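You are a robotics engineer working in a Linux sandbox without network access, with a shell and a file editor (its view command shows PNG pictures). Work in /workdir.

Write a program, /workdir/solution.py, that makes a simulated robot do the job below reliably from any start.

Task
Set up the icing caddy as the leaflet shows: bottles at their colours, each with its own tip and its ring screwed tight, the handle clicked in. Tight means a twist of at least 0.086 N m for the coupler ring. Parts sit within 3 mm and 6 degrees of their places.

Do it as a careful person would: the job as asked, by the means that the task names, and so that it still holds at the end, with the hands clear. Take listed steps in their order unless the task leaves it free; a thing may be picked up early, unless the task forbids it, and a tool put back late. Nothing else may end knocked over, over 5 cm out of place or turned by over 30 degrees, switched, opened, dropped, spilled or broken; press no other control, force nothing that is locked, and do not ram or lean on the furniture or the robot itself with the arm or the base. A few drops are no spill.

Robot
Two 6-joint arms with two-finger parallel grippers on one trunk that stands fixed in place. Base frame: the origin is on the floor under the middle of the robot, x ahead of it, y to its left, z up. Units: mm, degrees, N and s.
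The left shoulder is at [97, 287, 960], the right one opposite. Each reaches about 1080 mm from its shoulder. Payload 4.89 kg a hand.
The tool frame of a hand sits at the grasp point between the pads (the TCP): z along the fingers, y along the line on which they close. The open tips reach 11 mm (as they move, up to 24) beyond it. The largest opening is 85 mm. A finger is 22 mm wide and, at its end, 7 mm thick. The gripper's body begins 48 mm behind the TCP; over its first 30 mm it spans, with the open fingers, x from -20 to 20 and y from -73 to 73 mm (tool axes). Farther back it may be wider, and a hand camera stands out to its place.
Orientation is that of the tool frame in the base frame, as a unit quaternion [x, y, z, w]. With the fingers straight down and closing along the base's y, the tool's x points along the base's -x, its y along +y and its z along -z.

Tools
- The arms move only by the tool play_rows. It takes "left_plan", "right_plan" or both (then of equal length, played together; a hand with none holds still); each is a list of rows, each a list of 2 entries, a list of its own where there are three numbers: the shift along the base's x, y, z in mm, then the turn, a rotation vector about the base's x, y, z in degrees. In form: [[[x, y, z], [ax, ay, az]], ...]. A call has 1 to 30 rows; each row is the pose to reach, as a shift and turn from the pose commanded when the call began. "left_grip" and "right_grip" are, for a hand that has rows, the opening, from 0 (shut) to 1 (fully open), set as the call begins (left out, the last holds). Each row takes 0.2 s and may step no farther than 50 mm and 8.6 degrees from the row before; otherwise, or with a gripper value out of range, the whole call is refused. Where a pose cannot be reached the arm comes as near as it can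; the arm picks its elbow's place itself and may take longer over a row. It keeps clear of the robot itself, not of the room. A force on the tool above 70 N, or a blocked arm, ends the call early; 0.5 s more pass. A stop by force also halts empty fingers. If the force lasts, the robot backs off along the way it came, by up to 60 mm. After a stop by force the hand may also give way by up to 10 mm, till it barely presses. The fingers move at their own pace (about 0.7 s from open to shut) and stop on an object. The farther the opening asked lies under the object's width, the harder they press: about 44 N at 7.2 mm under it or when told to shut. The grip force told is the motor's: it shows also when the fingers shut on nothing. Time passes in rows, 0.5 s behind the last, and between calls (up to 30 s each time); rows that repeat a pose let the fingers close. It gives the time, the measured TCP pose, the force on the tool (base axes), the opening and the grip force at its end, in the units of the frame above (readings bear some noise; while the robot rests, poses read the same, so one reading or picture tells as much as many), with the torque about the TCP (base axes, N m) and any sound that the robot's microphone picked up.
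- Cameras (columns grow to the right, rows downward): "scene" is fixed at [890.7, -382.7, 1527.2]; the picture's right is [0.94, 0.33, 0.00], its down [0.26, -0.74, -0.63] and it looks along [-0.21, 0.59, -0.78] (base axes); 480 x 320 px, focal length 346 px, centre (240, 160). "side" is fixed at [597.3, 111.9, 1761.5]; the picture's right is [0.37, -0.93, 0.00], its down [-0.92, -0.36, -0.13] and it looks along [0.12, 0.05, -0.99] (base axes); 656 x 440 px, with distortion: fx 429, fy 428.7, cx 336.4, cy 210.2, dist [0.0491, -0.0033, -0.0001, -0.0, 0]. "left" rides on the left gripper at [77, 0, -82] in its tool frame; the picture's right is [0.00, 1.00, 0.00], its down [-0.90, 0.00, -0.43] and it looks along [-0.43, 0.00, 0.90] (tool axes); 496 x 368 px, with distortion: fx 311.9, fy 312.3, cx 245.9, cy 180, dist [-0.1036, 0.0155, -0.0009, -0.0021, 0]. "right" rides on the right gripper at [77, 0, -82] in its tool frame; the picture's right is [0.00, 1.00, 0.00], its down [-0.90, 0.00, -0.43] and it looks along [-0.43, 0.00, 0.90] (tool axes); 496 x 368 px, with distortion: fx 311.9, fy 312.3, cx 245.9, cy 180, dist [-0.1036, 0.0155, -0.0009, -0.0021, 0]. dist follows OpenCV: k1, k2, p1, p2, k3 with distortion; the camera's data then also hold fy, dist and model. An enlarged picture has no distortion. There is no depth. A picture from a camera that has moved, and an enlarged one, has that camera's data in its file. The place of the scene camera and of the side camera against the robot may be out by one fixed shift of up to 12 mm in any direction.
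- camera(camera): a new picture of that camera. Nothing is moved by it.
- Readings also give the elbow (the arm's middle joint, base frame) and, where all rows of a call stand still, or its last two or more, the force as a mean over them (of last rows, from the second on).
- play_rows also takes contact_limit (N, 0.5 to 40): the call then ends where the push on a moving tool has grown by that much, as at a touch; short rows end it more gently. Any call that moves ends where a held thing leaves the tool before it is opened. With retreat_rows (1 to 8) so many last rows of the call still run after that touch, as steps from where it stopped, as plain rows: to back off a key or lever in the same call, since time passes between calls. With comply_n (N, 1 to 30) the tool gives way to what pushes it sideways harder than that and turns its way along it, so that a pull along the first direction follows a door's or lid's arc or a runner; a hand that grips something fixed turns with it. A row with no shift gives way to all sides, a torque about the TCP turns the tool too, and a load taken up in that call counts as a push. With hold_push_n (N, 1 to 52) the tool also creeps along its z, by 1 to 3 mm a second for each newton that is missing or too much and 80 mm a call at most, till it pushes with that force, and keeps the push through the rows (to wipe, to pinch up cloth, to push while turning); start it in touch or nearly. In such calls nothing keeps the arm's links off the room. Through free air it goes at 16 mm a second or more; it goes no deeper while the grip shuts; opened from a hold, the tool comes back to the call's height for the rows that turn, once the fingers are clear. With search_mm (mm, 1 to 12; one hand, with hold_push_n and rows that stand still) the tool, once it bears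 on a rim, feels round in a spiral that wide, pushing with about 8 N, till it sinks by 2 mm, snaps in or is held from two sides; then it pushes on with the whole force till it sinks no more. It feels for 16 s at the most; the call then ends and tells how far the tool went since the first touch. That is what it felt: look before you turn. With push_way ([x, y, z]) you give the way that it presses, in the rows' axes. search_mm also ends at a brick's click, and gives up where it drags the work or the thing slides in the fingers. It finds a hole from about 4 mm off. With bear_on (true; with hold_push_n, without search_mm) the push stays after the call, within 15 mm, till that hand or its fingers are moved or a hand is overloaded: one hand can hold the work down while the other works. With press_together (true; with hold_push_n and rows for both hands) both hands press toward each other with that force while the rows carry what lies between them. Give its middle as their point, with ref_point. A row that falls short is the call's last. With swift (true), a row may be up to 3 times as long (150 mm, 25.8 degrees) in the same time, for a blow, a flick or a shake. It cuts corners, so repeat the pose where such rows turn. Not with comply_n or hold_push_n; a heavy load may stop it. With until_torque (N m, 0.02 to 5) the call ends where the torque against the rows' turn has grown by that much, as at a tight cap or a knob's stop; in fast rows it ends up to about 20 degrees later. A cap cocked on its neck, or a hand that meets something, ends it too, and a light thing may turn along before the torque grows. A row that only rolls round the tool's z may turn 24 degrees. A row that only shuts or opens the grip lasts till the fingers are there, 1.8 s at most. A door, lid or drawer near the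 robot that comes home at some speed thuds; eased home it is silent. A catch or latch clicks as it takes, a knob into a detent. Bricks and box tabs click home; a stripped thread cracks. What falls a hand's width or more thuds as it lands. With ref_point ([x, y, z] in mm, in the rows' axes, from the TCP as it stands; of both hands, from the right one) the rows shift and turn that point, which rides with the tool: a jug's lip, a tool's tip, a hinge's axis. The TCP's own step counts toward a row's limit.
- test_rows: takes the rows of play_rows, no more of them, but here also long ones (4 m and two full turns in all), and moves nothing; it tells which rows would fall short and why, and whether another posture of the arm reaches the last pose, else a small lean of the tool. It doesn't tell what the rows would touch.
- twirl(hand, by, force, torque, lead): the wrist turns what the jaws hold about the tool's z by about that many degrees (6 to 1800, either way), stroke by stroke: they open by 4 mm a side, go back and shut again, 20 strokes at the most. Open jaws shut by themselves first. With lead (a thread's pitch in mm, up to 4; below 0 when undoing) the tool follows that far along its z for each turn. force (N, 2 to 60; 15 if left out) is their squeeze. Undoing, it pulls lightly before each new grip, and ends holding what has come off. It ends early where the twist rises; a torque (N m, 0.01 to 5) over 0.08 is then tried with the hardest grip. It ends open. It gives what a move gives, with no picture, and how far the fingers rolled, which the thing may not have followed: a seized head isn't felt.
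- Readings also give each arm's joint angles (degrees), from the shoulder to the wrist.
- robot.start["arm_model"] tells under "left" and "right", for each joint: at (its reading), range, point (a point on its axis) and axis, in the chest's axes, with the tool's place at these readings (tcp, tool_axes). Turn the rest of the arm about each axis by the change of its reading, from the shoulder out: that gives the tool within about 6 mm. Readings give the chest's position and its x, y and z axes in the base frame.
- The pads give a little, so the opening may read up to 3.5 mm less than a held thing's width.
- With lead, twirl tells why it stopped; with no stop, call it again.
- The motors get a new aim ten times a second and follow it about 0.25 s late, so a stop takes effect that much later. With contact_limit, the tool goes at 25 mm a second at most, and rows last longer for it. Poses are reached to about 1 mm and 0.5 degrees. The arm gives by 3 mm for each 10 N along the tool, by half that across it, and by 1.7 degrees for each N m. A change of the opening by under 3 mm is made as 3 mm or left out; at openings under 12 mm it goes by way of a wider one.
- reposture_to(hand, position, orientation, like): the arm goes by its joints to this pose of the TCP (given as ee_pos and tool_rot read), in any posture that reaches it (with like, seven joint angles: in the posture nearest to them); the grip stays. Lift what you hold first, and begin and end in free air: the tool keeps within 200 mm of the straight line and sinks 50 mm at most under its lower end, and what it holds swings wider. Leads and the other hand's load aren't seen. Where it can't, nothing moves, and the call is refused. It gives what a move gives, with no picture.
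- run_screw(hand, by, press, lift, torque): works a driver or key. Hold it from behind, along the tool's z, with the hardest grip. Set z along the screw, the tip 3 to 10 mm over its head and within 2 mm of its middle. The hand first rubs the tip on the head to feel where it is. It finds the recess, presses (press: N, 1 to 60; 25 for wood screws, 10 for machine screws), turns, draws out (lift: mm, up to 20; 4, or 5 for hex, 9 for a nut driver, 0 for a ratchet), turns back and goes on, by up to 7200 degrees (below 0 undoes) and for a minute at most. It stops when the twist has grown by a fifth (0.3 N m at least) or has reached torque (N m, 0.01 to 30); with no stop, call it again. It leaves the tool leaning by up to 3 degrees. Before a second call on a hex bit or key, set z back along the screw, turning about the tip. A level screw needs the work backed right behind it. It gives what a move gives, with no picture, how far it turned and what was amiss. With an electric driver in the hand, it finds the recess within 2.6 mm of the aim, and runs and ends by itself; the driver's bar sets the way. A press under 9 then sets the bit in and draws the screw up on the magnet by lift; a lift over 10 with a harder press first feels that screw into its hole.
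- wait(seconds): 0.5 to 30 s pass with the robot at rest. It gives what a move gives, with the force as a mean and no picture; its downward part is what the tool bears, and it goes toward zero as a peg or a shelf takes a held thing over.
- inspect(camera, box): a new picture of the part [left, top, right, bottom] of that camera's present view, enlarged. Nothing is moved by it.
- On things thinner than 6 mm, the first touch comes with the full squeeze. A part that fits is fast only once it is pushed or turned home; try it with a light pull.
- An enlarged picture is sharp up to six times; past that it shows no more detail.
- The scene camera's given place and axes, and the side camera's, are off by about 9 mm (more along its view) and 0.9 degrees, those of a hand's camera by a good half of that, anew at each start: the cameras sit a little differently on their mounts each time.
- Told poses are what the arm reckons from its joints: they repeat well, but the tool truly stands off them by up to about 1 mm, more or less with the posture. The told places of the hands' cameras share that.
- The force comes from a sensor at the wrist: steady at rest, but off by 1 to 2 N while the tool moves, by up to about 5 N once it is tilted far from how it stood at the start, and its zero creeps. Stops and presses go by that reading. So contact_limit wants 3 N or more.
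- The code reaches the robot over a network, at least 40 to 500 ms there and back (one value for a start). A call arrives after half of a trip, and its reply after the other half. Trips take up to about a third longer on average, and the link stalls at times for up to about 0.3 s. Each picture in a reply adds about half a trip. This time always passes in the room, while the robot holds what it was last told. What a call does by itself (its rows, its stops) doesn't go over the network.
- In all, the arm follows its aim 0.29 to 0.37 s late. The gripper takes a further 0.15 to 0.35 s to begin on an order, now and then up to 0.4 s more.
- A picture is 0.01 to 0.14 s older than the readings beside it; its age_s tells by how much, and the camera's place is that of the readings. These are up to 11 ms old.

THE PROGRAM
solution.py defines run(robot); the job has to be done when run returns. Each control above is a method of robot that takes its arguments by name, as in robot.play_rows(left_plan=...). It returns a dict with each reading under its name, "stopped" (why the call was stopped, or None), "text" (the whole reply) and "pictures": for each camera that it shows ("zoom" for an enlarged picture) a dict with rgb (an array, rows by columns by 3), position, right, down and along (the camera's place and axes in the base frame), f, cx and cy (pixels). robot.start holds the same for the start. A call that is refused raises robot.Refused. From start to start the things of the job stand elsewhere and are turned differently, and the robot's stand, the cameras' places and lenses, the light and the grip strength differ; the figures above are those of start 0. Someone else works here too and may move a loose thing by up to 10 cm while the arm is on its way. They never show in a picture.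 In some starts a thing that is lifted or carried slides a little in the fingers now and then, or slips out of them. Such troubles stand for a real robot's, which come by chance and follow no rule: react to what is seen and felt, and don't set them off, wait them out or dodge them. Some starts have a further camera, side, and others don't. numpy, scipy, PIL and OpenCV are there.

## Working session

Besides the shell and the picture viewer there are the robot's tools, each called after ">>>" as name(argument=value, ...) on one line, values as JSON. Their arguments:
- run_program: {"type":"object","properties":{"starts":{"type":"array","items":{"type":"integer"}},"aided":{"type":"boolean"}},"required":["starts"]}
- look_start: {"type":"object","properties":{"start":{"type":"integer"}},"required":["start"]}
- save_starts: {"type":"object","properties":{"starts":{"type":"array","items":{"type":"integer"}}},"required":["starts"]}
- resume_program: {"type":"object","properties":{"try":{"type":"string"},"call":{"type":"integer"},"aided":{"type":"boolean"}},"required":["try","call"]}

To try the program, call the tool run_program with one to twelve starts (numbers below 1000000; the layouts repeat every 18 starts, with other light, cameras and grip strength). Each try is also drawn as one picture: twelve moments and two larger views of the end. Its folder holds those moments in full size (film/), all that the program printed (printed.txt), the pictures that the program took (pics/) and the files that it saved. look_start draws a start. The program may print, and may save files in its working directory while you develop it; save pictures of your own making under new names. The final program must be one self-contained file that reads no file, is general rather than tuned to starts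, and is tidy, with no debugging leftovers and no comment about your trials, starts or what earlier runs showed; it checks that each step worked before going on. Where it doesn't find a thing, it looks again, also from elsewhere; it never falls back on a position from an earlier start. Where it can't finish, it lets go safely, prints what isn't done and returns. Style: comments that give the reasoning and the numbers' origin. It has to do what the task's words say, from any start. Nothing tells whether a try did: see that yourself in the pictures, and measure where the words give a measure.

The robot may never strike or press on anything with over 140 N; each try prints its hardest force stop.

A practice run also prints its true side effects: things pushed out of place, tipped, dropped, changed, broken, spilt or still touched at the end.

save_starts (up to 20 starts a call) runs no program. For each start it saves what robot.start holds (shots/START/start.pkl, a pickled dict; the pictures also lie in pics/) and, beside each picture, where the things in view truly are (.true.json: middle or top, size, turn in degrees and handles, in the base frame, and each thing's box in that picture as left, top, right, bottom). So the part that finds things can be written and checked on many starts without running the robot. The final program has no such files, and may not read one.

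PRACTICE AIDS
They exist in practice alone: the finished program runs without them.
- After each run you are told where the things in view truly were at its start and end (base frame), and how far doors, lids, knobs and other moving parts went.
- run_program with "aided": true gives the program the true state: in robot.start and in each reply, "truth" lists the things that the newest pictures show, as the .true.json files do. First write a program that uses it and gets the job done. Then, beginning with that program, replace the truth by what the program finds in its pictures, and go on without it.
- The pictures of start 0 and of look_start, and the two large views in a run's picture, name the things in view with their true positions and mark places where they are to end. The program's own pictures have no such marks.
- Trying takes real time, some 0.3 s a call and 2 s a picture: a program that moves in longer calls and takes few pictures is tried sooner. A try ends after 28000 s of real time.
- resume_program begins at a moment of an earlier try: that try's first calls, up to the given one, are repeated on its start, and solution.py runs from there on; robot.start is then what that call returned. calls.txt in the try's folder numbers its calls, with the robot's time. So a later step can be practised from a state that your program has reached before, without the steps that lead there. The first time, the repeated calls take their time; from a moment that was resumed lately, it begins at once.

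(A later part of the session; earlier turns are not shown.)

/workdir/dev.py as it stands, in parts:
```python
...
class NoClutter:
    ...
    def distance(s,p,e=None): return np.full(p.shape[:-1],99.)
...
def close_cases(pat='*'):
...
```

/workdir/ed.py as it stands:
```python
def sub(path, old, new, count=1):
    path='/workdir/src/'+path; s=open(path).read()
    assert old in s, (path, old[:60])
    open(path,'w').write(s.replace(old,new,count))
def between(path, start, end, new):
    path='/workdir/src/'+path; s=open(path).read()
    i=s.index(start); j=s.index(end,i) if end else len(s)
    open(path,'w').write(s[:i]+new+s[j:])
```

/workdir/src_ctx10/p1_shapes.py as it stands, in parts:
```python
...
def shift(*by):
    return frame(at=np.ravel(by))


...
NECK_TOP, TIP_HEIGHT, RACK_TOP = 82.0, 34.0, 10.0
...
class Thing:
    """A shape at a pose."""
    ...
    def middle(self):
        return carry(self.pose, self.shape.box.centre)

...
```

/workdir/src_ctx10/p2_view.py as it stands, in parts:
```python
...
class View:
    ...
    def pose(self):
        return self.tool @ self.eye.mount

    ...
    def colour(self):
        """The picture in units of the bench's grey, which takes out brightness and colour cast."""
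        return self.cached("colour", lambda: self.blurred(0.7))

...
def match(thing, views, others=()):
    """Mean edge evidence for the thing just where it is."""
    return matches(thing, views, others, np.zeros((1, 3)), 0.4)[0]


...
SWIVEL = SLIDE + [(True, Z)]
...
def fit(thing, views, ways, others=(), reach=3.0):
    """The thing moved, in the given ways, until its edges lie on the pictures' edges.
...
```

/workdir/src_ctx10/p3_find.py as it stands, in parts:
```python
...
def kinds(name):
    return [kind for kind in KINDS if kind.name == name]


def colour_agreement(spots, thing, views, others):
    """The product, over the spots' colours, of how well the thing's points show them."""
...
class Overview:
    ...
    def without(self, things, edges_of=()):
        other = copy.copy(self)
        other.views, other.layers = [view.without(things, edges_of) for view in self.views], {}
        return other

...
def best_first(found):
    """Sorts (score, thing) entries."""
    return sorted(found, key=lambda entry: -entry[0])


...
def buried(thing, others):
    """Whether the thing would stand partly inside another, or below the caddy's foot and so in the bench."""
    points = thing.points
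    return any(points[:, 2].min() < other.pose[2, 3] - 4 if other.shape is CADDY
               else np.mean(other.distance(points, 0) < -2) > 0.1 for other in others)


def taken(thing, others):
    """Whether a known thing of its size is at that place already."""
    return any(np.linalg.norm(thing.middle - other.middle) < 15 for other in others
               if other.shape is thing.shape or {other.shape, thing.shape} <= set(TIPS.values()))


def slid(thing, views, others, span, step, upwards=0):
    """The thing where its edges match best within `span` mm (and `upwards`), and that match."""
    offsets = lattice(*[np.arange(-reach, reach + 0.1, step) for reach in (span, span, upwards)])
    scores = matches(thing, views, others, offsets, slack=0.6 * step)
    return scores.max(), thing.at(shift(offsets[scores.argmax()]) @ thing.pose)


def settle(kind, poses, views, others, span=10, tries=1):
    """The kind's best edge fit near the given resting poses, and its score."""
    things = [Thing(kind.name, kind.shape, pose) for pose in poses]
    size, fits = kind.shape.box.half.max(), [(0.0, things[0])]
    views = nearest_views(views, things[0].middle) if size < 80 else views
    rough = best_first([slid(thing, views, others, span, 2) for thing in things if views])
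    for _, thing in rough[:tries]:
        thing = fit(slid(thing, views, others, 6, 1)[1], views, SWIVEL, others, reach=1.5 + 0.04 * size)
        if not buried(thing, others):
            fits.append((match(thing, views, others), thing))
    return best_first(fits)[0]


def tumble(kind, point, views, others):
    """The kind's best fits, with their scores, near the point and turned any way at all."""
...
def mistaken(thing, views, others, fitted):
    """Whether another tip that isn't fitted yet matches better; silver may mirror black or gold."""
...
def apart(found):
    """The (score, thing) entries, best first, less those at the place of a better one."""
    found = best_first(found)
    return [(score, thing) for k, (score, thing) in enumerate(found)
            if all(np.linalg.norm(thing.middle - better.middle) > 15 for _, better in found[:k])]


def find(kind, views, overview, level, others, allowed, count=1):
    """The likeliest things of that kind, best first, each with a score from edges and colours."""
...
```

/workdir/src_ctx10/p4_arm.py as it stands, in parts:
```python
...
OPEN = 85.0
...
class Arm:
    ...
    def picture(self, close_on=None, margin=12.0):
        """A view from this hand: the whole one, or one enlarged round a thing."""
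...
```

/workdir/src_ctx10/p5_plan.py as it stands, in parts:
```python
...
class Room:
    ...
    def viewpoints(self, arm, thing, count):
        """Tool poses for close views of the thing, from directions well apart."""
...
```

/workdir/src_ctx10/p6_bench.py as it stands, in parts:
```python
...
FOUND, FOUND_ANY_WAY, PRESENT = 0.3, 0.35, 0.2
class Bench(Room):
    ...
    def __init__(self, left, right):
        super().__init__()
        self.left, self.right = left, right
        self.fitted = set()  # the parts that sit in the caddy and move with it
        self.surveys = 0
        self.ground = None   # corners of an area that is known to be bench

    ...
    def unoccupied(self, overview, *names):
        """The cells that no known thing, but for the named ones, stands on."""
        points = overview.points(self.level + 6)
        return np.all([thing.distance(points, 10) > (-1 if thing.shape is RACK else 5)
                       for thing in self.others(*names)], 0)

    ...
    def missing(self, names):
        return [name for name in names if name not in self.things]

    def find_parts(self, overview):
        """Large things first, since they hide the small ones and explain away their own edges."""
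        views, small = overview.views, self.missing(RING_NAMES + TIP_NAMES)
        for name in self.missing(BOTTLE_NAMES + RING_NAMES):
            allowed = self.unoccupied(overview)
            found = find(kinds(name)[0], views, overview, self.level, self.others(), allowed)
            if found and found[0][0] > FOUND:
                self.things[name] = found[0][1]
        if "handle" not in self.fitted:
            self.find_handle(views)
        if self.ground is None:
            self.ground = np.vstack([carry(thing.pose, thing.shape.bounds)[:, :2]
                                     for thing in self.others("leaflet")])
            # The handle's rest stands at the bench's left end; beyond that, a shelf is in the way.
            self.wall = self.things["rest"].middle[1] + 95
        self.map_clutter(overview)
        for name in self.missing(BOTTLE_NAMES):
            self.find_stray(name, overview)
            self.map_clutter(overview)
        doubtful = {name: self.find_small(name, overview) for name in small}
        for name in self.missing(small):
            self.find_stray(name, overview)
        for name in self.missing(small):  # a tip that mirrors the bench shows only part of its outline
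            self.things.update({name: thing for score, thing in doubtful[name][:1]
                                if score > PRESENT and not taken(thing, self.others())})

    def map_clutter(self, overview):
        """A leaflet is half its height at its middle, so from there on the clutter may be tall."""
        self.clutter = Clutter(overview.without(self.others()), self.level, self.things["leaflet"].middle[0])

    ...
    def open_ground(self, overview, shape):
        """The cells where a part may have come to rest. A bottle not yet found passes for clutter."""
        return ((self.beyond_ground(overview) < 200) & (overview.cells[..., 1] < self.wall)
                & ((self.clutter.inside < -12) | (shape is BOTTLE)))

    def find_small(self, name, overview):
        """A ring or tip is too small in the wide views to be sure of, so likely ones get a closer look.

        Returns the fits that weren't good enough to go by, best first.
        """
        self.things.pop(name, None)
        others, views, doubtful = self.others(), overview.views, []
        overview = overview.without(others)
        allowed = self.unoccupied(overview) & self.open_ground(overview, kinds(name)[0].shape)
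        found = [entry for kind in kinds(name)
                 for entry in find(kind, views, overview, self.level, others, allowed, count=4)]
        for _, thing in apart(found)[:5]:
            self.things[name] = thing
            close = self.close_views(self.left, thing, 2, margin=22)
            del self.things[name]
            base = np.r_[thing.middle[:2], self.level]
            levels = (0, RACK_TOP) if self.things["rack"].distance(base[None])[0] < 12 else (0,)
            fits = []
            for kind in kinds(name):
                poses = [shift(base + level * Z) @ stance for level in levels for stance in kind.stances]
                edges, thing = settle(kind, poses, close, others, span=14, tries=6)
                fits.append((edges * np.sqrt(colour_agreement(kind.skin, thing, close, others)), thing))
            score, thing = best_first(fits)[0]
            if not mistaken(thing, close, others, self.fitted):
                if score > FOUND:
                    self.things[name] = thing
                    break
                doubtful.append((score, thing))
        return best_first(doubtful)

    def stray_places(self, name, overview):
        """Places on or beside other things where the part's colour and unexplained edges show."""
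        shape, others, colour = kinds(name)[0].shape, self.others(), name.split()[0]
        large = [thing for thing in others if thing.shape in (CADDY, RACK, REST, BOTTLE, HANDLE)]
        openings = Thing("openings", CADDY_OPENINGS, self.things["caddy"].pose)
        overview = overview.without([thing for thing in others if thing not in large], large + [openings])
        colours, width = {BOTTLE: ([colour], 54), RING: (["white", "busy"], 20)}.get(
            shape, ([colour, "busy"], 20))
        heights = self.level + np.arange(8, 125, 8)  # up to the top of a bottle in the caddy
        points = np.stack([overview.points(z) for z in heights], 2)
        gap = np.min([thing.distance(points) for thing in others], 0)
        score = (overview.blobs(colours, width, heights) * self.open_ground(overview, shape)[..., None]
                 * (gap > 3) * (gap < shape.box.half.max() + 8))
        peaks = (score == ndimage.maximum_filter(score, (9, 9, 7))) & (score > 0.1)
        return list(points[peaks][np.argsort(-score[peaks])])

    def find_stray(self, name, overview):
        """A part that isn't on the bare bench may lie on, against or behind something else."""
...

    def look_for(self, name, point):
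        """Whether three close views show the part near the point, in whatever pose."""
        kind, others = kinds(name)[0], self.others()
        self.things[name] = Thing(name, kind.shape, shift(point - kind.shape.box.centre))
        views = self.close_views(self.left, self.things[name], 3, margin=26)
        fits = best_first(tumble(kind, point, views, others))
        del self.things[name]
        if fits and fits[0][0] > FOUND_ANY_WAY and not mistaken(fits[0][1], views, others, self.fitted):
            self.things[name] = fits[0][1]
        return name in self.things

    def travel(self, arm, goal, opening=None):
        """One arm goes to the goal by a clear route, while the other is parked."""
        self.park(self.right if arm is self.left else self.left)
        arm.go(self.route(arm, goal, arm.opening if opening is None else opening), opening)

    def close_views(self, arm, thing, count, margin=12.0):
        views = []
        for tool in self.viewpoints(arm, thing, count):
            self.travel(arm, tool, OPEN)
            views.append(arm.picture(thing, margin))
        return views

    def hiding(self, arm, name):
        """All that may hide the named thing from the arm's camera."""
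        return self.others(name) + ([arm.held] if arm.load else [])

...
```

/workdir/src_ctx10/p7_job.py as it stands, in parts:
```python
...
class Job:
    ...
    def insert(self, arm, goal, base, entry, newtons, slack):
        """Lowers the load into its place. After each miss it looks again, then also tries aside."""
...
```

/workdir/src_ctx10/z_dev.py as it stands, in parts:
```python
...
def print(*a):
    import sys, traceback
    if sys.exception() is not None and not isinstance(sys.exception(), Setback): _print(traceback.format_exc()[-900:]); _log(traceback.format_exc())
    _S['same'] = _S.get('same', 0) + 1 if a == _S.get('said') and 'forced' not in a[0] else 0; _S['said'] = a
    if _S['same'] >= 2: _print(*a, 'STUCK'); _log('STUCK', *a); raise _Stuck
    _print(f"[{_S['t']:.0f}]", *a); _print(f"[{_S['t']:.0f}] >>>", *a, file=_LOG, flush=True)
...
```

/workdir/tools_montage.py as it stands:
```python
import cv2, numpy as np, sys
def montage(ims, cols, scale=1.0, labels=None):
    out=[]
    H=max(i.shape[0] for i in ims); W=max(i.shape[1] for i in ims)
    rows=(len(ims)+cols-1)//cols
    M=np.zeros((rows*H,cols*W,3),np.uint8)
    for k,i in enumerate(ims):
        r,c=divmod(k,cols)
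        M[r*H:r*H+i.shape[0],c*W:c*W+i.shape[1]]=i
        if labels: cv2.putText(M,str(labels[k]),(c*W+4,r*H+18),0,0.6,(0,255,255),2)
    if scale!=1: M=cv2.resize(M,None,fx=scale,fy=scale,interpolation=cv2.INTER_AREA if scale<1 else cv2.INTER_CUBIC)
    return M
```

```bash
cd /workdir && cat src/z_dev.py | cut -c1-220 | sed -n 1,228p
```

```text
# ======================================= DEV ONLY =======================================
import time as _time, pickle as _pickle
np.set_printoptions(precision=1, suppress=True, linewidth=200)
_S = dict(n=0, t=0.0, views=[], truth=None, calls=0)
def heading(v): return np.degrees(np.arctan2(v[1], v[0]))
def _pose(p):
    return f"{p[:3,3]} tilt {angle_between(p[:3,2],Z):.1f} hd {heading(p[:3,0]):.1f}"
_print = print
class _Stuck(BaseException): pass
_LOG = open('log.txt', 'w')
def print(*a):
    import sys, traceback
    if sys.exception() is not None and not isinstance(sys.exception(), Setback): _print(traceback.format_exc()[-900:]); _log(traceback.format_exc())
    _S['same'] = _S.get('same', 0) + 1 if a == _S.get('said') and 'forced' not in a[0] else 0; _S['said'] = a
    if _S['same'] >= 2: _print(*a, 'STUCK'); _log('STUCK', *a); raise _Stuck
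    _print(f"[{_S['t']:.0f}]", *a); _print(f"[{_S['t']:.0f}] >>>", *a, file=_LOG, flush=True)
def _log(*a): _print(f"[{_S['t']:.0f}]", *a, file=_LOG, flush=True)
def _draw(view, things, others, tag):
    if view.eye.grey is None: return
    im = np.clip(view.rgb / view.eye.grey * 95, 0, 255).astype(np.uint8)[:, :, ::-1].copy()
    for t in things:
        p, n = seen_edges(t, view, [o for o in others if o.name != t.name])
        for u in view.project(p): cv2.circle(im, tuple((u * 8).astype(int)), 6, (0, 0, 255), -1, cv2.LINE_AA, 3)
    _S['n'] += 1
    cv2.putText(im, f"{_S['n']} t{_S['t']:.0f} {tag}", (3, 14), 0, 0.5, (0, 255, 255), 1)
    cv2.imwrite(f"d{_S['n']:03d}.jpg", im)
def _wrap(owner, name, before=None, after=None):
    old = owner[name] if isinstance(owner, dict) else getattr(owner, name)
    def new(*a, **k):
        if before: before(*a, **k)
        r = old(*a, **k)
        if after: after(r, *a, **k)
        return r
    if isinstance(owner, dict): owner[name] = new
    else: setattr(owner, name, new)
def _read(r, arm, reply):
    _S['t'] = reply['time_s']
    extra = [l[:150] for l in reply['text'].split('\n') if l and not l.startswith(('time_s', 'left_', 'right_', 'chest', 'left joints allow', 'right joints allow', 'stopped in row', 'stops so far'))]
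    st = reply['stopped']
    if (st or extra) and reply['time_s'] > 0:
        _log('   ', arm.side[0], arm.pose[:3, 3], 'F', arm.force, 'Tz', arm.torque[2], 'w', arm.opening, 'g', arm.squeeze, '|', 'touch' if st and 'as much as was asked' in st else (st or '')[:110], extra or '')
_wrap(Arm, 'read', after=_read)
def _pic(v, arm, *a, **k):
    _S['last'] = v
    if len(_S['views']) < 400: _S['views'].append(dict(t=_S['t'], side=arm.side, pic={k: x for k, x in v.picture.items()}, tool=v.tool, opening=v.opening, load=None if arm.load is None else (arm.load.name, arm.load.pose)
_wrap(Arm, 'picture', after=_pic)
_wrap(Job, '__init__', after=lambda r, job, robot: _S.update(job=job))
def _surveyed(r, b):
    _log('survey', b.surveys, 'level', round(b.level, 1), 'wall', round(b.wall), 'mount', (b.left.eye.mount - NOMINAL_MOUNT)[:3, 3], 'cpu', round(_time.process_time()))
    _log('     ', '; '.join(f"{n} {t.middle.round()}" + (f" tilt {t.tilt:.0f}" if t.tilt > 5 and n != 'leaflet' else '') for n, t in b.things.items() if n not in b.fitted))
_wrap(Bench, 'survey', after=_surveyed)
_wrap(globals(), 'find', after=lambda r, kind, *a, **k: _S.setdefault('finds', []).append(f"{kind.name}:" + '/'.join(f'{s:.2f}' for s, _ in r[:3])))
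_wrap(Bench, 'find_parts', after=lambda r, *a: _log('     ', ' '.join(_S.pop('finds', []))))
def _agree(r, thing, views, others, fitted):
    if len(views) == 2:
        c = max(colour_agreement(k.skin, thing, views, others) for k in kinds(thing.name))
        _log('  close', thing.name, thing.middle, 'tilt', round(thing.tilt), f'edges {match(thing, views, others):.2f} colour {c:.2f}', 'MISTAKEN' if r else '')
        for v in views[:1 if 'ring' in thing.name else 2]: _draw(v, [thing], others, 'close ' + thing.name)
    elif r: _log('  MISTAKEN', thing.name)
_wrap(globals(), 'mistaken', after=_agree)
_old_refit = Bench.refit
def _refit(b, arm, name, *a, **k):
    old = b.things[name]
    try:
        return _old_refit(b, arm, name, *a, **k)
    finally:
        new = b.things.get(name, old); o = b.hiding(arm, name)
        _log('  refit', name, 'd', new.middle - old.middle, 'turn', rotation_vector(new.pose @ inverse(old.pose)), f"m {match(new, [_S['last']], o):.2f}", f"#{_S['n']+1}")
        _draw(_S['last'], [new], o, 'refit ' + name)
Bench.refit = _refit
def _truth_of(thing):
    if not _S['truth']: return None
    key = {'handle': 'caddy handle', 'caddy': 'icing caddy'}.get(thing.name) or ('ring' if 'ring' in thing.name else thing.name.replace(' ', ' icing '))
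    c = [t for t in _S['truth'] if key in t['name']]
    return min(c, key=lambda t: np.linalg.norm(t['centre'] - thing.middle)) if c else None
_old_ml = Job.measure_load
def _ml(job, arm):
    expected = arm.load
    _old_ml(job, arm)
    if expected.shape is HANDLE: _S['views'][-1]['tag'] = 'end'
    r, new = arm.load, arm.held; t = _truth_of(new)
    tr = '' if t is None else f"TRUE d {carry(inverse(arm.pose), t['centre']) - r.middle} tilt {t['tilt']} (believed {new.tilt:.0f})"
    _log('  in hand', r.name, 'd', r.middle - expected.middle, 'turn', rotation_vector(r.pose @ inverse(expected.pose)), f"m {match(expected.at(arm.pose @ expected.pose), [_S['last']]):.2f}->{match(new, [_S['last']]):.2f
    _draw(_S['last'], [new], [], 'load ' + r.name)
Job.measure_load = _ml
_wrap(Bench, 'check_fitted', before=lambda b, name, views: _S.setdefault('finds', []).append(f"<{name} {match(b.things[name], views, b.others(name)):.2f}>"), after=lambda r, b, name, views: name in b.fitted or _log('UNFI
class _Robot:
    def __init__(s, r): s.r = r; s.start = r.start; s.Refused = r.Refused
    def __getattr__(s, n):
        def call(**k):
            o = getattr(s.r, n)(**k)
            if o.get('truth') and o.get('pictures'): _S['truth'] = o['truth']
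            return o
        return call
_wrap(Job, 'take', before=lambda job, t: _log('TAKE', t.thing.name, t.arm.side, f'cost {t.cost:.1f} open {t.grasp.opening} lean {angle_between(t.tool[:3,2],-Z):.0f} yaw {wrap(heading(t.tool[:3,0])-180):.0f} -> lean {angl
_wrap(Job, 'lower', after=lambda r, job, arm, *a: _log(f'  lowered {r:.1f}'))
_wrap(Job, 'screw', before=lambda job, name: _log('SCREW', name))
_DROP = {}#DROP
def _drop(r, job, t):
    name, arm = t.thing.name, t.arm
    rng = _S.setdefault('rng', np.random.default_rng(int(job.left.lens['rgb'].sum()) % 99991))
    if name in _S.setdefault('dropped', set()) or rng.random() >= _DROP.get(name.split()[-1], 0): return
    _S['dropped'].add(name)
    route = job.bench.route(arm, shift(0, 0, HOVER) @ t.goal @ inverse(arm.load.pose), arm.opening)
    way = np.cumsum([np.linalg.norm((b - a)[:3, 3]) for a, b in zip([arm.pose, *route], route)])
    if 'late' in _DROP and t.goal[2, 3] > job.bench.level + 5:
        back = rng.uniform(-50, _DROP['late'])
        k = min(int(np.searchsorted(way, way[-1] - back)), len(route) - 1)
        if back < 0: route = route + [shift(0, 0, back * (0.5 if 'bottle' in name else 1) * (0.3 if 'ring' in name else 1)) @ route[-1]] * 2; k = len(route) - 1
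    else: k = min(int(np.searchsorted(way, rng.uniform(0, _DROP.get('way', 200)))), len(route) - 1)
    if k: arm.go(route[:k])
    arm.load = None
    _log('FORCED DROP', name, arm.pose[:3, 3])
    arm.play(route[k:k + 1], arm.opening + 12); arm.grip(arm.opening + 3)
    raise Setback('forced drop')
_wrap(Job, 'take', after=_drop)
def _skew(job, arm, size):
    rng = _S.setdefault('rng', np.random.default_rng(int(job.left.lens['rgb'].sum()) % 99991))
    a = rng.uniform(-1, 1, 4) * (8, 4, 3, 3) * size; g = GRIP_Z * Z; ld = arm.load; _log('SKEW', a)
    arm.load = ld.at(shift(a[2], 0, a[3]) @ turn(Y, a[1], carry(ld.pose, g)) @ ld.pose @ turn(X, a[0], g))
def _seat_test(job, arm, goal):
    _skew(job, arm, 1)
    goal = job.insert(arm, goal, 'caddy', *ENTRIES[HANDLE]); _log('IN CADDY')
    arm.go([shift(0, 0, 40) @ arm.pose], step=8)
    _skew(job, arm, 0.7)
    _S['rounds'] = _S.get('rounds', 0) + 1
    if _S['rounds'] == 2:
        job.let_go(arm); job.bench.park(arm); raise _Stuck
    raise Setback('forced put-back')
if _DROP.get('only'):
    del STEPS[:3]
    Job.seat = _seat_test
elif _DROP.get('skew'): _wrap(Job, 'take', after=lambda r, job, t: t.thing.name == 'handle' and _skew(job, t.arm, _DROP['skew']))
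def _plant(job, names):
    b = job.bench; rng = _S.setdefault('rng', np.random.default_rng(int(job.left.lens['rgb'].sum()) % 99991))
    if 'gold tip' not in names or _S.get('planted', 0) >= _DROP['bay'] or 'gold tip' not in b.things: return
    thing = b.things['gold tip']
    if np.linalg.norm(thing.middle[:2] - b.things['caddy'].middle[:2] - (130, -380)) < 110 and _S.get('planted'): return
    for _ in range(6):
        spot = np.r_[b.things['caddy'].middle[:2] + (rng.uniform(105, 160), rng.uniform(-425, -350)), b.level]
        ts = b.plans(job.right, thing, [shift(spot) @ s for s in headings(LYING[thing.shape], 45) + headings(np.eye(4), 90)])
        ts = [t for t in ts if t.cost < 60]
        if ts: break
    else: _log('NO PLANT'); return
    t = ts[rng.integers(len(ts))]; arm = t.arm
    _S['planted'] = _S.get('planted', 0) + 1
    if not arm.eye.calibrated: b.calibrate_right()
    job.take(t)
    b.travel(arm, shift(0, 0, HOVER) @ t.goal @ inverse(arm.load.pose))
    if t.goal[2, 2] < 0.7: arm.go([shift(0, 0, 15) @ t.goal @ inverse(arm.load.pose)], step=12)
    arm.load = None; _log('PLANTED', spot); arm.grip(arm.opening + 12); arm.go([shift(0, 0, 50) @ arm.pose], step=12)
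    raise Setback('forced drop')
if _DROP.get('bay'):
    del STEPS[2:]
    _wrap(Job, 'bring', before=_plant)
def _wall(job, names):
    b = job.bench; rng = _S.setdefault('rng', np.random.default_rng(int(job.left.lens['rgb'].sum()) % 99991))
    name = _DROP['wall']
    if name not in names or _S.get('planted') or name not in b.things: return
    thing, c, arm = b.things[name], b.things['caddy'], job.left
    for _ in range(150):
        side = rng.choice(4, p=[[.9, 0, .05, .05], [0, 1, 0, 0], [0, 0, .5, .5]][int(thing.middle[0]) % 3] if _ < 100 else None); n = (Y, -Y, X, -X)[side]; t = np.cross(Z, n); half = (42, 42, 130, 130)[side]
        pose = c.pose @ shift(n * (half + 33) + t * rng.uniform(-1, 1) * (80 if side < 2 else 20)) @ turn(Z, heading(t) + rng.choice([0, 180]) + rng.uniform(-15, 15))
        goal = thing.at(pose); gap = c.distance(goal.points).min(); way = c.pose[:3, :3] @ n * (gap + 1.5)
        if min(o.distance(goal.points).min() for o in b.others(name)) < 10: continue
        if any(c.distance(o.points - way).min() < 3 for o in b.others('caddy', name, *b.fitted)): continue
        near = thing.at(shift(-way * gap / (gap + 1.5)) @ pose)
        ts = [x for x in b.plans(arm, thing, [pose]) if x.cost < 90]
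        if ts: break
    else: _log('NO PLANT'); _S['planted'] = 1; return
    _S['planted'] = 1; _log('PLANT side', side, goal.middle)
    job.take(ts[0]); job.set_down(arm, ts[0].goal)
    lying = b.refit(arm, name); gap = c.distance(lying.points).min(); way = unit(way) * (gap + 3)
    (h,) = b.plans(arm, b.things['green bottle'], [b.things['green bottle'].pose]); job.take_hold(h)
    arm.feel(shift(way) @ arm.pose, 20, step=2); _log('   pushed', way, 'F', arm.force); arm.nudge(shift(-2 * unit(way))); job.withdraw(arm, h.grasp)
    raise Setback('forced drop')
if _DROP.get('wall'):
    _wrap(Job, 'bring', before=_wall)
    _plain = Room.plans
    Room.plans = lambda b, arm, t, goals: [] if t.name == _DROP['wall'] and t.middle[2] < b.level + 25 and b.things['caddy'].distance(t.points).min() < 5 else _plain(b, arm, t, goals)
_wrap(Job, 'make_room', before=lambda job, t: _log('ROOM', t.name, t.middle, job.bench.things['caddy'].middle), after=lambda r, job, t: _log('ROOMED', job.bench.things['caddy'].middle, 'hd', round(heading(job.bench.thing
if _DROP.get('short'): del STEPS[2:]
if _DROP.get('loose'):
    del STEPS[2:]
    _old_plans = Room.plans
    def _plans(b, arm, thing, goals):
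        known = b.things.get(thing.name)
        if thing is not known or thing.shape not in TIPS.values() or thing.tilt < 30 or _S.setdefault('loosed', {}).get(thing.name, 0) >= _DROP['loose']:
            return _old_plans(b, arm, thing, goals)
        saved = GRASPS[thing.shape]; k = (int(thing.middle[0]) + int(thing.middle[1])) % 4
        chords = [g for g in saved[1] if abs(g.pose[2, 1]) > 0.3]
        rng = np.random.default_rng(int(thing.middle[0]))
        GRASPS[thing.shape] = ([], [g for g in chords if rng.random() < 0.12], 15)
        try: return _old_plans(b, arm, thing, goals)
        finally: GRASPS[thing.shape] = saved
    Room.plans = _plans
    def _count(job, t):
        if t.grasp.cost > 30:
            _S['loosed'][t.thing.name] = _S['loosed'].get(t.thing.name, 0) + 1
            _log('LOOSE', t.thing.name, 'width', round(t.grasp.width, 1), 'line', t.grasp.pose[:3, 1].round(2) * 10, 'slope', round(t.tool[2, 1], 2), 'lean', round(angle_between(t.tool[:3, 2], -Z)))
    _wrap(Job, 'take', before=_count)
def _tumbled(r, kind, point, views, others):
    if not r: _log('  tumble', kind.name, point, 'nothing'); return
    s, t = apart(r)[0]; tr = _truth_of(t)
    _log('  tumble', kind.name, 'seed', point.round(), '->', t.middle, f'tilt {t.tilt:.0f} score {s:.2f}', f"#{_S['n']+1}", tr and f"TRUE {tr['centre']} {tr['tilt']}")
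    for v in views[:2]: _draw(v, [t], others, 'tumble ' + kind.name)
_wrap(globals(), 'tumble', after=_tumbled)
_wrap(Bench, 'check_seat', after=lambda r, b, name, views: name in b.fitted and _log('ADOPTED', name))
def _lost(r, b):
    for n in SEATS:
        if n not in b.things:
            _S['lost'] = _S.get('lost', 0) + 1
            key = 'caddy handle' if n == 'handle' else 'ring' if 'ring' in n else n.replace(' ', ' icing ')
            _log('LOST', n, [(t['centre'], t['tilt']) for t in _S['truth'] or [] if key in t['name']])
_wrap(Bench, 'survey', after=_lost)
_old_run = run
def run(robot):
    try:
        _old_run(_Robot(robot))
    except _Stuck:
        pass
    finally:
        j = _S['job']
        _log('end cpu', round(_time.process_time()))
        for v in _S['views']: v['pic']['rgb'] = cv2.imencode('.png', v['pic']['rgb'])[1]
        _pickle.dump(dict(views=_S['views'], eyes={a.side: (a.eye.mount, a.eye.grey) for a in (j.left, j.right)}, level=j.bench.level), open('dev.pkl', 'wb'))
```

```bash
cd /workdir && cat > t_fine.py <<'E'
from dev import *
import collections,sys
def settle2(kind, poses, views, others, span=10, tries=1, step=2):
    things = [Thing(kind.name, kind.shape, pose) for pose in poses]
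    size, fits = kind.shape.box.half.max(), [(0.0, things[0])]
    rough = best_first([slid(thing, views, others, span, step) for thing in things if views])
    for _, thing in rough[:tries]:
        thing = fit(slid(thing, views, others, 6, 1)[1], views, SWIVEL, others, reach=1.5 + 0.04 * size)
        if not buried(thing, others):
            fits.append((match(thing, views, others), thing))
    return best_first(fits)[0]
step=float(sys.argv[1]); R=collections.defaultdict(list); t0=time.time()
for tag,name,seed,V,things,level,tr in close_cases():
    if 'tip' not in name or (tr is not None and tr['tilt']<45 and 'silver' not in name): continue
    others=list(things.values()); base=np.r_[seed.middle[:2],level]
    levels=(0,RACK_TOP) if things['rack'].distance(base[None])[0]<12 else (0,)
    kind=kinds(name)[0]
    e,th=settle2(kind,[shift(base+l*Z)@s for l in levels for s in kind.stances],V,others,14,6,step)
    s=e*np.sqrt(colour_agreement(kind.skin,th,V,others))
    R[name,None if tr is None else tr['tilt']>45].append((s,0 if tr is None else np.linalg.norm((th.middle-tr['centre'])[:2])))
for k in sorted(R,key=str):
    a=np.array(R[k]); print(step,k,len(a),'score',np.percentile(a[:,0],[0,10,50,100]),'err',np.percentile(a[:,1],[50,90,100]))
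print(round(time.time()-t0))
E
(timeout 560 python t_fine.py 1 > /tmp/f1.txt &  timeout 560 python t_fine.py 2 > /tmp/f2.txt; wait); cat /tmp/f1.txt /tmp/f2.txt
```

```text
1.0 ('black tip', True) 16 score [0.52 0.53 0.55 0.58] err [0.26 0.35 0.43]
1.0 ('gold tip', True) 33 score [0.45 0.47 0.48 0.53] err [0.36 0.68 1.31]
1.0 ('silver tip', False) 42 score [0.35 0.43 0.48 0.51] err [0.31 1.07 1.58]
1.0 ('silver tip', None) 50 score [0.   0.01 0.09 0.25] err [0. 0. 0.]
1.0 ('silver tip', True) 9 score [0.38 0.38 0.39 0.42] err [0.62 0.72 0.78]
119
2.0 ('black tip', True) 16 score [0.52 0.53 0.55 0.58] err [0.26 0.35 0.43]
2.0 ('gold tip', True) 33 score [0.45 0.47 0.48 0.53] err [0.36 0.68 1.31]
2.0 ('silver tip', False) 42 score [0.35 0.43 0.48 0.51] err [0.31 1.07 1.58]
2.0 ('silver tip', None) 50 score [0.   0.01 0.09 0.25] err [0. 0. 0.]
2.0 ('silver tip', True) 9 score [0.38 0.38 0.39 0.42] err [0.62 0.72 0.78]
90
```

```bash
cd /workdir && cat ed.py && cat > /tmp/e1.py <<'E'
import sys; sys.path.insert(0,'/workdir')
from ed import *
sub('p3_find.py','''def settle(kind, poses, views, others, span=10, tries=1):''','''def settle(kind, poses, views, others, span=10, tries=1, step=2):''')
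sub('p3_find.py','''slid(thing, views, others, span, 2) for''','''slid(thing, views, others, span, step) for''')
sub('p6_bench.py','''        self.surveys = 0
''','''        self.doubtful = []   # the last survey's fits that were too weak to go by at once: (score, thing)
        self.surveys = 0
''')
between('p6_bench.py','''        doubtful = {name: self.find_small''','''    def map_clutter''','''        self.doubtful = []
        for name in small:
            self.find_small(name, overview)
        for name in self.missing(small):
            self.find_stray(name, overview)
        # A tip that mirrors what is round it shows only part of its outline and of its colour.
        for score, thing in best_first(self.doubtful):
            if score > PRESENT and thing.name in self.missing(small) and not taken(thing, self.others()):
                self.things[thing.name] = thing

''')
between('p6_bench.py','''    def find_small(''','''    def stray_places''','''    def find_small(self, name, overview):
        """A ring or tip is too small in the wide views to be sure of, so likely ones get a closer look."""
        others, views = self.others(), overview.views
        overview = overview.without(others)
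        allowed = self.unoccupied(overview) & self.open_ground(overview, kinds(name)[0].shape)
        found = [entry for kind in kinds(name)
                 for entry in find(kind, views, overview, self.level, others, allowed, count=4)]
        for _, thing in apart(found)[:5]:
            if self.seen_resting(name, thing.middle, self.close_views(thing, 2, margin=22), 14):
                return

    def seen_resting(self, name, point, views, span):
        """Whether close views show the part at rest on the bench or the rack, within `span` mm of the point.

        The search goes in steps of 1 mm, as coarser ones blur a mirroring tip's faint edges away.
        """
        base, others, fits = np.r_[point[:2], self.level], self.others(), []
        levels = (0, RACK_TOP) if self.things["rack"].distance(base[None])[0] < 12 else (0,)
        for kind in kinds(name):
            poses = [shift(base + level * Z) @ stance for level in levels for stance in kind.stances]
            edges, thing = settle(kind, poses, views, others, span, tries=6, step=1)
            fits.append((edges * np.sqrt(colour_agreement(kind.skin, thing, views, others)), thing))
        score, thing = best_first(fits)[0]
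        if not taken(thing, others) and not mistaken(thing, views, others, self.fitted):
            if score > FOUND:
                self.things[name] = thing
            self.doubtful.append((score, thing))
        return name in self.things

''')
between('p6_bench.py','''    def look_for(''','''    def travel''','''    def look_for(self, name, point):
        """Whether three close views show the part near the point, in whatever pose."""
        kind, others = kinds(name)[0], self.others()
        views = self.close_views(Thing(name, kind.shape, shift(point - kind.shape.box.centre)), 3, margin=26)
        fits = best_first(tumble(kind, point, views, others))
        if fits and fits[0][0] > FOUND_ANY_WAY and not mistaken(fits[0][1], views, others, self.fitted):
            self.things[name] = fits[0][1]
            return True
        return point[2] < self.level + 40 and self.seen_resting(name, point, views, 22)

''')
E
grep -n "close_views\|viewpoints" src/*.py; sed -n '/def viewpoints/,/^    def [a-u]/p' src/p5_plan.py; sed -n '/def others/,+4p' src/p5_plan.py
```

```text
def sub(path, old, new, count=1):
    path='/workdir/src/'+path; s=open(path).read()
    assert old in s, (path, old[:60])
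    open(path,'w').write(s.replace(old,new,count))
def between(path, start, end, new):
    path='/workdir/src/'+path; s=open(path).read()
    i=s.index(start); j=s.index(end,i) if end else len(s)
    open(path,'w').write(s[:i]+new+s[j:])
src/p5_plan.py:279:    def viewpoints(self, arm, thing, count):
src/p6_bench.py:149:            views = self.close_views(self.left, thing, 3)
src/p6_bench.py:235:            close = self.close_views(self.left, thing, 2, margin=22)
src/p6_bench.py:289:        views = self.close_views(self.left, self.things[name], 3, margin=26)
src/p6_bench.py:301:    def close_views(self, arm, thing, count, margin=12.0):
src/p6_bench.py:303:        for tool in self.viewpoints(arm, thing, count):
    def viewpoints(self, arm, thing, count):
        """Tool poses for close views of the thing, from directions well apart."""
        tools = np.array([aimed_at(thing.middle, yaw, lean, distance) for yaw in range(0, 360, 20)
                          for lean in (0, 15, 30) for distance in (210, 270, 340)])
        eyes = (tools @ arm.eye.mount)[:, :3, 3]
        cost = self.pose_costs(arm, tools, (OPEN,), (), (0, -15))
        cost += np.linalg.norm(eyes - thing.middle, axis=1) / 50
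        corners = thing.middle + 0.7 * (carry(thing.pose, thing.shape.bounds) - thing.middle)
        for k in np.flatnonzero(np.isfinite(cost)):
            cost[k] += 8 * hidden(corners, eyes[k], self.others(thing.name)).mean()
        chosen = []
        while len(chosen) < count and np.isfinite(cost).any():
            k = cost.argmin()
            chosen.append(tools[k])
            cost += 8 * np.exp(-(angle_between(eyes - thing.middle, eyes[k] - thing.middle) / 28) ** 2)
        return chosen


def safe_twist(arm, goal):
    """The turn about the vertical from here to the goal that doesn't pass the last joint's stop."""
    posture = Posture(arm, np.array([arm.pose, goal]))
    _, _, z, w = Rotation.from_matrix((goal @ inverse(arm.pose))[:3, :3]).as_quat()
    twist = 2 * np.degrees(np.arctan2(z, w))
    by_joints = np.degrees(np.diff(posture.pan)[0]) - np.diff(posture.spin)[0]
    return by_joints + wrap(twist - by_joints)


def release_opening(grasp):
    """5.5 mm a side frees the part and still fits between its neighbours."""
    return min(grasp.opening, grasp.width + 11)


def thinned(poses):
    """Only as many of the closely spaced poses as the rows' limits need."""
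    kept = [poses[0]]
    for pose, following in zip(poses[1:], poses[2:]):
        if (np.linalg.norm((following - kept[-1])[:3, 3]) > 35
                or np.linalg.norm(rotation_vector(following @ inverse(kept[-1]))) > 5.9):
            kept.append(pose)
    return kept + [poses[-1]]



    def others(self, *names):
        return [thing for name, thing in self.things.items() if name not in names]

    def clearances(self, arm, tools, opening, ignore=(), load=None):
        """For each obstacle and tool pose, the gap left by arm, hand and load; the bench is first."""
```

```bash
cd /workdir && cat >> /tmp/e1.py <<'E'
between('p6_bench.py','''    def close_views(''','''    def hiding''','''    def close_views(self, thing, count, margin=12.0):
        """The left hand's enlarged views of a thing; it keeps clear even of one that is only suspected."""
        known, views = self.things, []
        self.things = {**known, thing.name: thing}
        for tool in self.viewpoints(self.left, thing, count):
            self.travel(self.left, tool, OPEN)
            views.append(self.left.picture(thing, margin))
        self.things = known
        return views

''')
sub('p6_bench.py','self.close_views(self.left, thing, 3)','self.close_views(thing, 3)')
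sub('p6_bench.py','self.seen_resting(name, thing.middle, self.close_views(thing, 2, margin=22), 14)','self.seen_resting(name, thing.middle, self.close_views(thing, 2, margin=22), 14)')
sub('z_dev.py','''    if len(views) == 2:
        c = max''','''    if len(views) == 2 or match(thing, views, others) > 0.2:
        c = max''')
E
python /tmp/e1.py && grep -n "thing.name\|\.name" src/p6_bench.py | head -30; awk 'length>110{print FILENAME": "FNR}' src/p*.py; ./build.sh "{'wall':'silver tip','short':1}"
```

```text
137:        allowed = self.unoccupied(overview, kind.name)
138:        if kind.name in self.things:  # someone may have moved it by up to 100 mm
139:            allowed &= np.linalg.norm(overview.cells - self.things[kind.name].pose[:2, 3], axis=-1) < 130
140:        found = find(kind, overview.views, overview, self.level, self.others(kind.name), allowed)
142:            self.things[kind.name] = found[0][1]
143:        elif kind.name not in self.things:
144:            raise Setback(f"the {kind.name} isn't in sight")
200:            if score > PRESENT and thing.name in self.missing(small) and not taken(thing, self.others()):
201:                self.things[thing.name] = thing
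306:        self.things = {**known, thing.name: thing}
2402 solution.py
```

>>> run_program(starts=[500,502,503], aided=true)

```text
start 500: the program ran to its end; ended at 700 s after 307 calls; force stops 0; side effects: none; picture: runs/048_start500/film.png
truly, at the start (base frame, mm): pink icing bottle middle [748.0, 376.0, 785.0], turned -147.0 degrees; silver icing tip middle [757.0, -77.0, 757.0], turned 9.0 degrees; green icing bottle middle [671.0, 295.0, 785.0], turned 117.0 degrees; gold icing tip middle [815.0, -162.0, 757.0], turned -180.0 degrees; blue icing bottle middle [835.0, 383.0, 785.0], turned -54.0 degrees; black icing tip middle [914.0, 92.0, 757.0], turned -141.0 degrees; coupler ring middle [681.0, 92.0, 748.0], turned -62.0 degrees; coupler ring middle [654.0, -80.0, 748.0], turned 91.0 degrees; coupler ring middle [671.0, 19.0, 748.0], turned 128.0 degrees; caddy handle middle [835.0, 487.0, 819.0], turned -4.0 degrees; glass storage jar middle [419.0, 661.0, 1030.0], turned 9.0 degrees; golden syrup bottle middle [278.0, 633.0, 1031.0], turned -1.0 degrees; handle rest middle [835.0, 488.0, 757.0], turned -94.0 degrees; icing caddy middle [836.0, 200.0, 760.0], turned -90.0 degrees
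truly, at the end (base frame, mm): pink icing bottle middle [832.0, 266.0, 797.0], turned 179.0 degrees; silver icing tip middle [832.0, 266.0, 851.0], turned 7.0 degrees; green icing bottle middle [832.0, 200.0, 797.0], turned -1.0 degrees; gold icing tip middle [832.0, 200.0, 851.0], turned -164.0 degrees; blue icing bottle middle [830.0, 135.0, 797.0], turned -92.0 degrees; black icing tip middle [830.0, 135.0, 851.0], turned -175.0 degrees; coupler ring middle [681.0, 92.0, 748.0], turned -62.0 degrees; coupler ring middle [654.0, -80.0, 748.0], turned 91.0 degrees; coupler ring middle [671.0, 19.0, 748.0], turned 128.0 degrees; caddy handle middle [835.0, 487.0, 819.0], turned -4.0 degrees; glass storage jar middle [419.0, 661.0, 1030.0], turned 9.0 degrees; golden syrup bottle middle [278.0, 633.0, 1031.0], turned -1.0 degrees
[328] Setback: forced drop.
[700] Not done: blue ring, pink ring, green ring, handle.

start 502: the program ran to its end; ended at 958 s after 388 calls; force stops 0; side effects: none; picture: runs/048_start502/film.png
truly, at the start (base frame, mm): pink icing bottle middle [808.0, 437.0, 785.0], turned -37.0 degrees; silver icing tip middle [846.0, 19.0, 757.0], turned -43.0 degrees; green icing bottle middle [741.0, 273.0, 785.0], turned -148.0 degrees; gold icing tip middle [827.0, -45.0, 757.0], turned 169.0 degrees; blue icing bottle middle [931.0, 426.0, 785.0], turned -50.0 degrees; black icing tip middle [756.0, 112.0, 757.0], turned -80.0 degrees; coupler ring middle [837.0, 77.0, 748.0], turned -117.0 degrees; coupler ring middle [719.0, 60.0, 748.0], turned -113.0 degrees; coupler ring middle [768.0, -16.0, 748.0], turned 25.0 degrees; caddy handle middle [914.0, 529.0, 819.0], turned -4.0 degrees; second golden syrup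 bottle flip lid middle [328.0, 682.0, 1119.0], turned to -0.0 degrees (shut 0.0, open 150.0); golden syrup bottle middle [328.0, 683.0, 1031.0], turned -1.0 degrees; lid middle [469.0, 711.0, 1115.0], turned 9.0 degrees; glass storage jar middle [469.0, 711.0, 1030.0], turned 9.0 degrees
truly, at the end (base frame, mm): pink icing bottle middle [877.0, 317.0, 797.0], turned -89.0 degrees; silver icing tip middle [877.0, 317.0, 851.0], turned -142.0 degrees; green icing bottle middle [876.0, 251.0, 797.0], turned 91.0 degrees; gold icing tip middle [876.0, 251.0, 851.0], turned 169.0 degrees; blue icing bottle middle [878.0, 186.0, 797.0], turned -89.0 degrees; black icing tip middle [878.0, 186.0, 851.0], turned -78.0 degrees; coupler ring middle [837.0, 77.0, 748.0], turned -117.0 degrees; coupler ring middle [719.0, 60.0, 748.0], turned -113.0 degrees; coupler ring middle [768.0, -16.0, 748.0], turned 25.0 degrees; caddy handle middle [914.0, 529.0, 819.0], turned -4.0 degrees; lid middle [469.0, 711.0, 1115.0], turned 9.0 degrees; second golden syrup bottle flip lid middle [328.0, 682.0, 1119.0], turned to -0.0 degrees (shut 0.0, open 150.0); glass storage jar middle [469.0, 711.0, 1030.0], turned 9.0 degrees; golden syrup bottle middle [328.0, 683.0, 1031.0], turned -1.0 degrees
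truly, parts that move: second golden syrup bottle flip lid turns from 0 (shut) to 150 (open) degrees: -0 at the start, -0 to -0 on the way, -0 at the end
[294] Setback: forced drop.
[958] Not done: blue ring, pink ring, green ring, handle.

start 503: the program ran to its end; ended at 2493 s after 789 calls; force stops 0; side effects: none; picture: runs/048_start503/film.png
truly, at the start (base frame, mm): pink icing bottle middle [693.0, 478.0, 785.0], turned -83.0 degrees; silver icing tip middle [980.0, 50.0, 757.0], turned -171.0 degrees; green icing bottle middle [675.0, 399.0, 785.0], turned -17.0 degrees; gold icing tip middle [828.0, -42.0, 757.0], turned 170.0 degrees; blue icing bottle middle [928.0, 489.0, 785.0], turned -177.0 degrees; black icing tip middle [903.0, 91.0, 747.0], turned 130.0 degrees; coupler ring middle [656.0, 232.0, 748.0], turned -13.0 degrees; coupler ring middle [672.0, 131.0, 748.0], turned -57.0 degrees; coupler ring middle [682.0, 46.0, 748.0], turned 108.0 degrees; caddy handle middle [830.0, 570.0, 819.0], turned 1.0 degrees; glass storage jar middle [419.0, 761.0, 1030.0], turned 9.0 degrees; lid middle [419.0, 761.0, 1115.0], turned 9.0 degrees; golden syrup bottle middle [278.0, 733.0, 1031.0], turned -1.0 degrees; second golden syrup bottle flip lid middle [278.0, 732.0, 1119.0], turned to -0.0 degrees (shut 0.0, open 150.0); pink tape roll middle [706.0, -566.0, 752.0], turned -90.0 degrees; tape spool middle [808.0, -428.0, 825.0], turned 156.0 degrees
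truly, at the end (base frame, mm): pink icing bottle middle [836.0, 373.0, 797.0], turned -179.0 degrees; silver icing tip middle [835.0, 372.0, 851.0], turned 161.0 degrees; green icing bottle middle [835.0, 306.0, 797.0], turned 91.0 degrees; gold icing tip middle [835.0, 306.0, 851.0], turned -143.0 degrees; blue icing bottle middle [837.0, 241.0, 797.0], turned 90.0 degrees; black icing tip middle [837.0, 241.0, 851.0], turned 30.0 degrees; coupler ring middle [656.0, 232.0, 748.0], turned -13.0 degrees; coupler ring middle [672.0, 131.0, 748.0], turned -57.0 degrees; coupler ring middle [682.0, 46.0, 748.0], turned 108.0 degrees; caddy handle middle [830.0, 570.0, 819.0], turned 1.0 degrees; lid middle [419.0, 761.0, 1115.0], turned 9.0 degrees; glass storage jar middle [419.0, 761.0, 1030.0], turned 9.0 degrees; second golden syrup bottle flip lid middle [278.0, 732.0, 1119.0], turned to -0.0 degrees (shut 0.0, open 150.0); golden syrup bottle middle [278.0, 733.0, 1031.0], turned -1.0 degrees
truly, parts that move: second golden syrup bottle flip lid turns from 0 (shut) to 150 (open) degrees: -0 at the start, -0 to -0 on the way, -0 at the end
[339] Setback: forced drop.
[1514] Setback: no hand can get at the silver tip.
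[2493] Not done: blue ring, pink ring, green ring, handle.
```

```bash
cd /workdir && grep -n "ROOM\|survey\|>>>\|TAKE\|LOST\|close silver" runs/048_start503/log.txt | cut -c1-190 | tail -42; grep -A1 "survey" runs/048_start503/log.txt | grep -o "silver tip[^;]*"
```

```text
50:[490]   close silver tip [1041.3 -145.8  756.7] tilt 0 edges 0.19 colour 0.33 
51:[497]   close silver tip [877.4 -90.  746.5] tilt 105 edges 0.21 colour 0.39 MISTAKEN
52:[506]   close silver tip [677.9 -92.7 746.5] tilt 105 edges 0.18 colour 0.30 MISTAKEN
53:[516]   close silver tip [ 610.4 -123.6  746.5] tilt 105 edges 0.10 colour 1.00 
54:[526]   close silver tip [587.2  55.4 746.5] tilt 105 edges 0.19 colour 0.50 
57:[574]   close silver tip [828.  463.6 756.7] tilt 0 edges 0.40 colour 0.34 MISTAKEN
62:[674]   close silver tip [1099.3  151.7  746.5] tilt 105 edges 0.20 colour 0.77 
71:[892]   MISTAKEN silver tip
77:[1034]   MISTAKEN silver tip
79:[1065]   MISTAKEN silver tip
83:[1157]   close silver tip [827.9 463.6 756.7] tilt 0 edges 0.42 colour 0.28 MISTAKEN
85:[1188]   close silver tip [827.9 463.6 756.7] tilt 0 edges 0.42 colour 0.38 
87:[1188] survey 2 level 739.7 wall 665 mount [  1.9  -4.2 -10.6] cpu 307
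89:[1188] TAKE gold tip left cost 5.5 open 32 lean 12 yaw -30 -> lean 12 yaw 16 [837.2 321.6 833.7]
98:[1240] TAKE black tip left cost 36.2 open 30 lean 12 yaw 3 -> lean 12 yaw -135 [773.7 107.7 750.9]
108:[1400]   close silver tip [877.6 -90.2 746.5] tilt 105 edges 0.19 colour 0.37 MISTAKEN
109:[1409]   close silver tip [677.7 -92.4 746.5] tilt 105 edges 0.17 colour 0.34 MISTAKEN
110:[1417]   close silver tip [1040.9 -145.9  756.7] tilt 0 edges 0.20 colour 0.38 
111:[1427]   close silver tip [587.1  39.1 746.5] tilt 105 edges 0.17 colour 0.51 
112:[1438]   close silver tip [587.   26.6 746.5] tilt 105 edges 0.17 colour 0.50 MISTAKEN
114:[1457]   close silver tip [1124.7  144.2  801.4] tilt 73 edges 0.43 colour 0.71 
116:[1457] survey 3 level 739.7 wall 665 mount [  1.9  -4.2 -10.6] cpu 360
118:[1457] TAKE black tip left cost 11.0 open 32 lean 52 yaw -135 -> lean 50 yaw 15 [836.7 255.1 833.9]
125:[1514] ROOM silver tip [1124.7  144.2  801.4] [836.2 321.6 759.9]
126:[1514] >>> Setback: no hand can get at the silver tip.
131:[1639]   close silver tip [877.4 -90.5 746.5] tilt 105 edges 0.22 colour 0.38 
132:[1648]   close silver tip [677.6 -92.2 746.5] tilt 105 edges 0.17 colour 0.30 
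133:[1656]   close silver tip [1041.  -145.8  756.7] tilt 0 edges 0.20 colour 0.29 
134:[1664]   close silver tip [862.3  26.  756.7] tilt 0 edges -0.03 colour 0.56 
135:[1674]   close silver tip [587.2  46.1 746.5] tilt 105 edges 0.17 colour 0.50 
137:[1703]   close silver tip [827.8 463.6 756.7] tilt 0 edges 0.41 colour 0.28 
139:[1725]   close silver tip [1081.9  151.   746.5] tilt 105 edges 0.28 colour 0.65 
159:[2268]   close silver tip [827.8 463.6 756.7] tilt 0 edges 0.43 colour 0.31 
161:[2298]   close silver tip [828.  463.5 756.7] tilt 0 edges 0.41 colour 0.42 
163:[2298] survey 4 level 739.7 wall 665 mount [  1.9  -4.2 -10.6] cpu 594
165:[2298] ROOM silver tip [828.  463.5 756.7] [836.3 321.5 759.8]
170:[2430]   close silver tip [1041.2 -145.8  756.7] tilt 0 edges 0.20 colour 0.29 
171:[2442]   close silver tip [827.9 463.8 756.7] tilt 0 edges 0.49 colour 0.46 
173:[2442] survey 5 level 739.7 wall 665 mount [  1.9  -4.2 -10.6] cpu 623
175:[2442] ROOMED [835.9 306.5 759.4] hd 90.7
176:[2442] TAKE silver tip left cost 9.0 open 32 lean 6 yaw 60 -> lean 6 yaw 32 [835.5 372.3 833.4]
185:[2493] >>> Not done: blue ring, pink ring, green ring, handle.
silver tip [981.  49. 757.]
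silver tip [828. 464. 757.]
silver tip [1125.  144.  801.] tilt 73
silver tip [828. 464. 757.]
silver tip [828. 464. 757.]
```

```bash
cd /workdir && cat > /tmp/e2.py <<'E'
import sys; sys.path.insert(0,'/workdir')
from ed import *
sub('p6_bench.py','''        gap = np.min([thing.distance(points) for thing in others], 0)
''','''        # Nothing stays on the leaflet's steep face, and its drawings look like the parts.
        gap = np.min([thing.distance(points) for thing in self.others("leaflet")], 0)
''')
E
python /tmp/e2.py && ./build.sh final && awk 'length>110' solution.py | wc -l && cp solution.py sol_049.py && rm -rf src_ctx10 && cp -r src src_ctx10 && python -m pyflakes solution.py 2>&1 | head
```

```text
2175 solution.py
0
python3.13: No module named pyflakes
```

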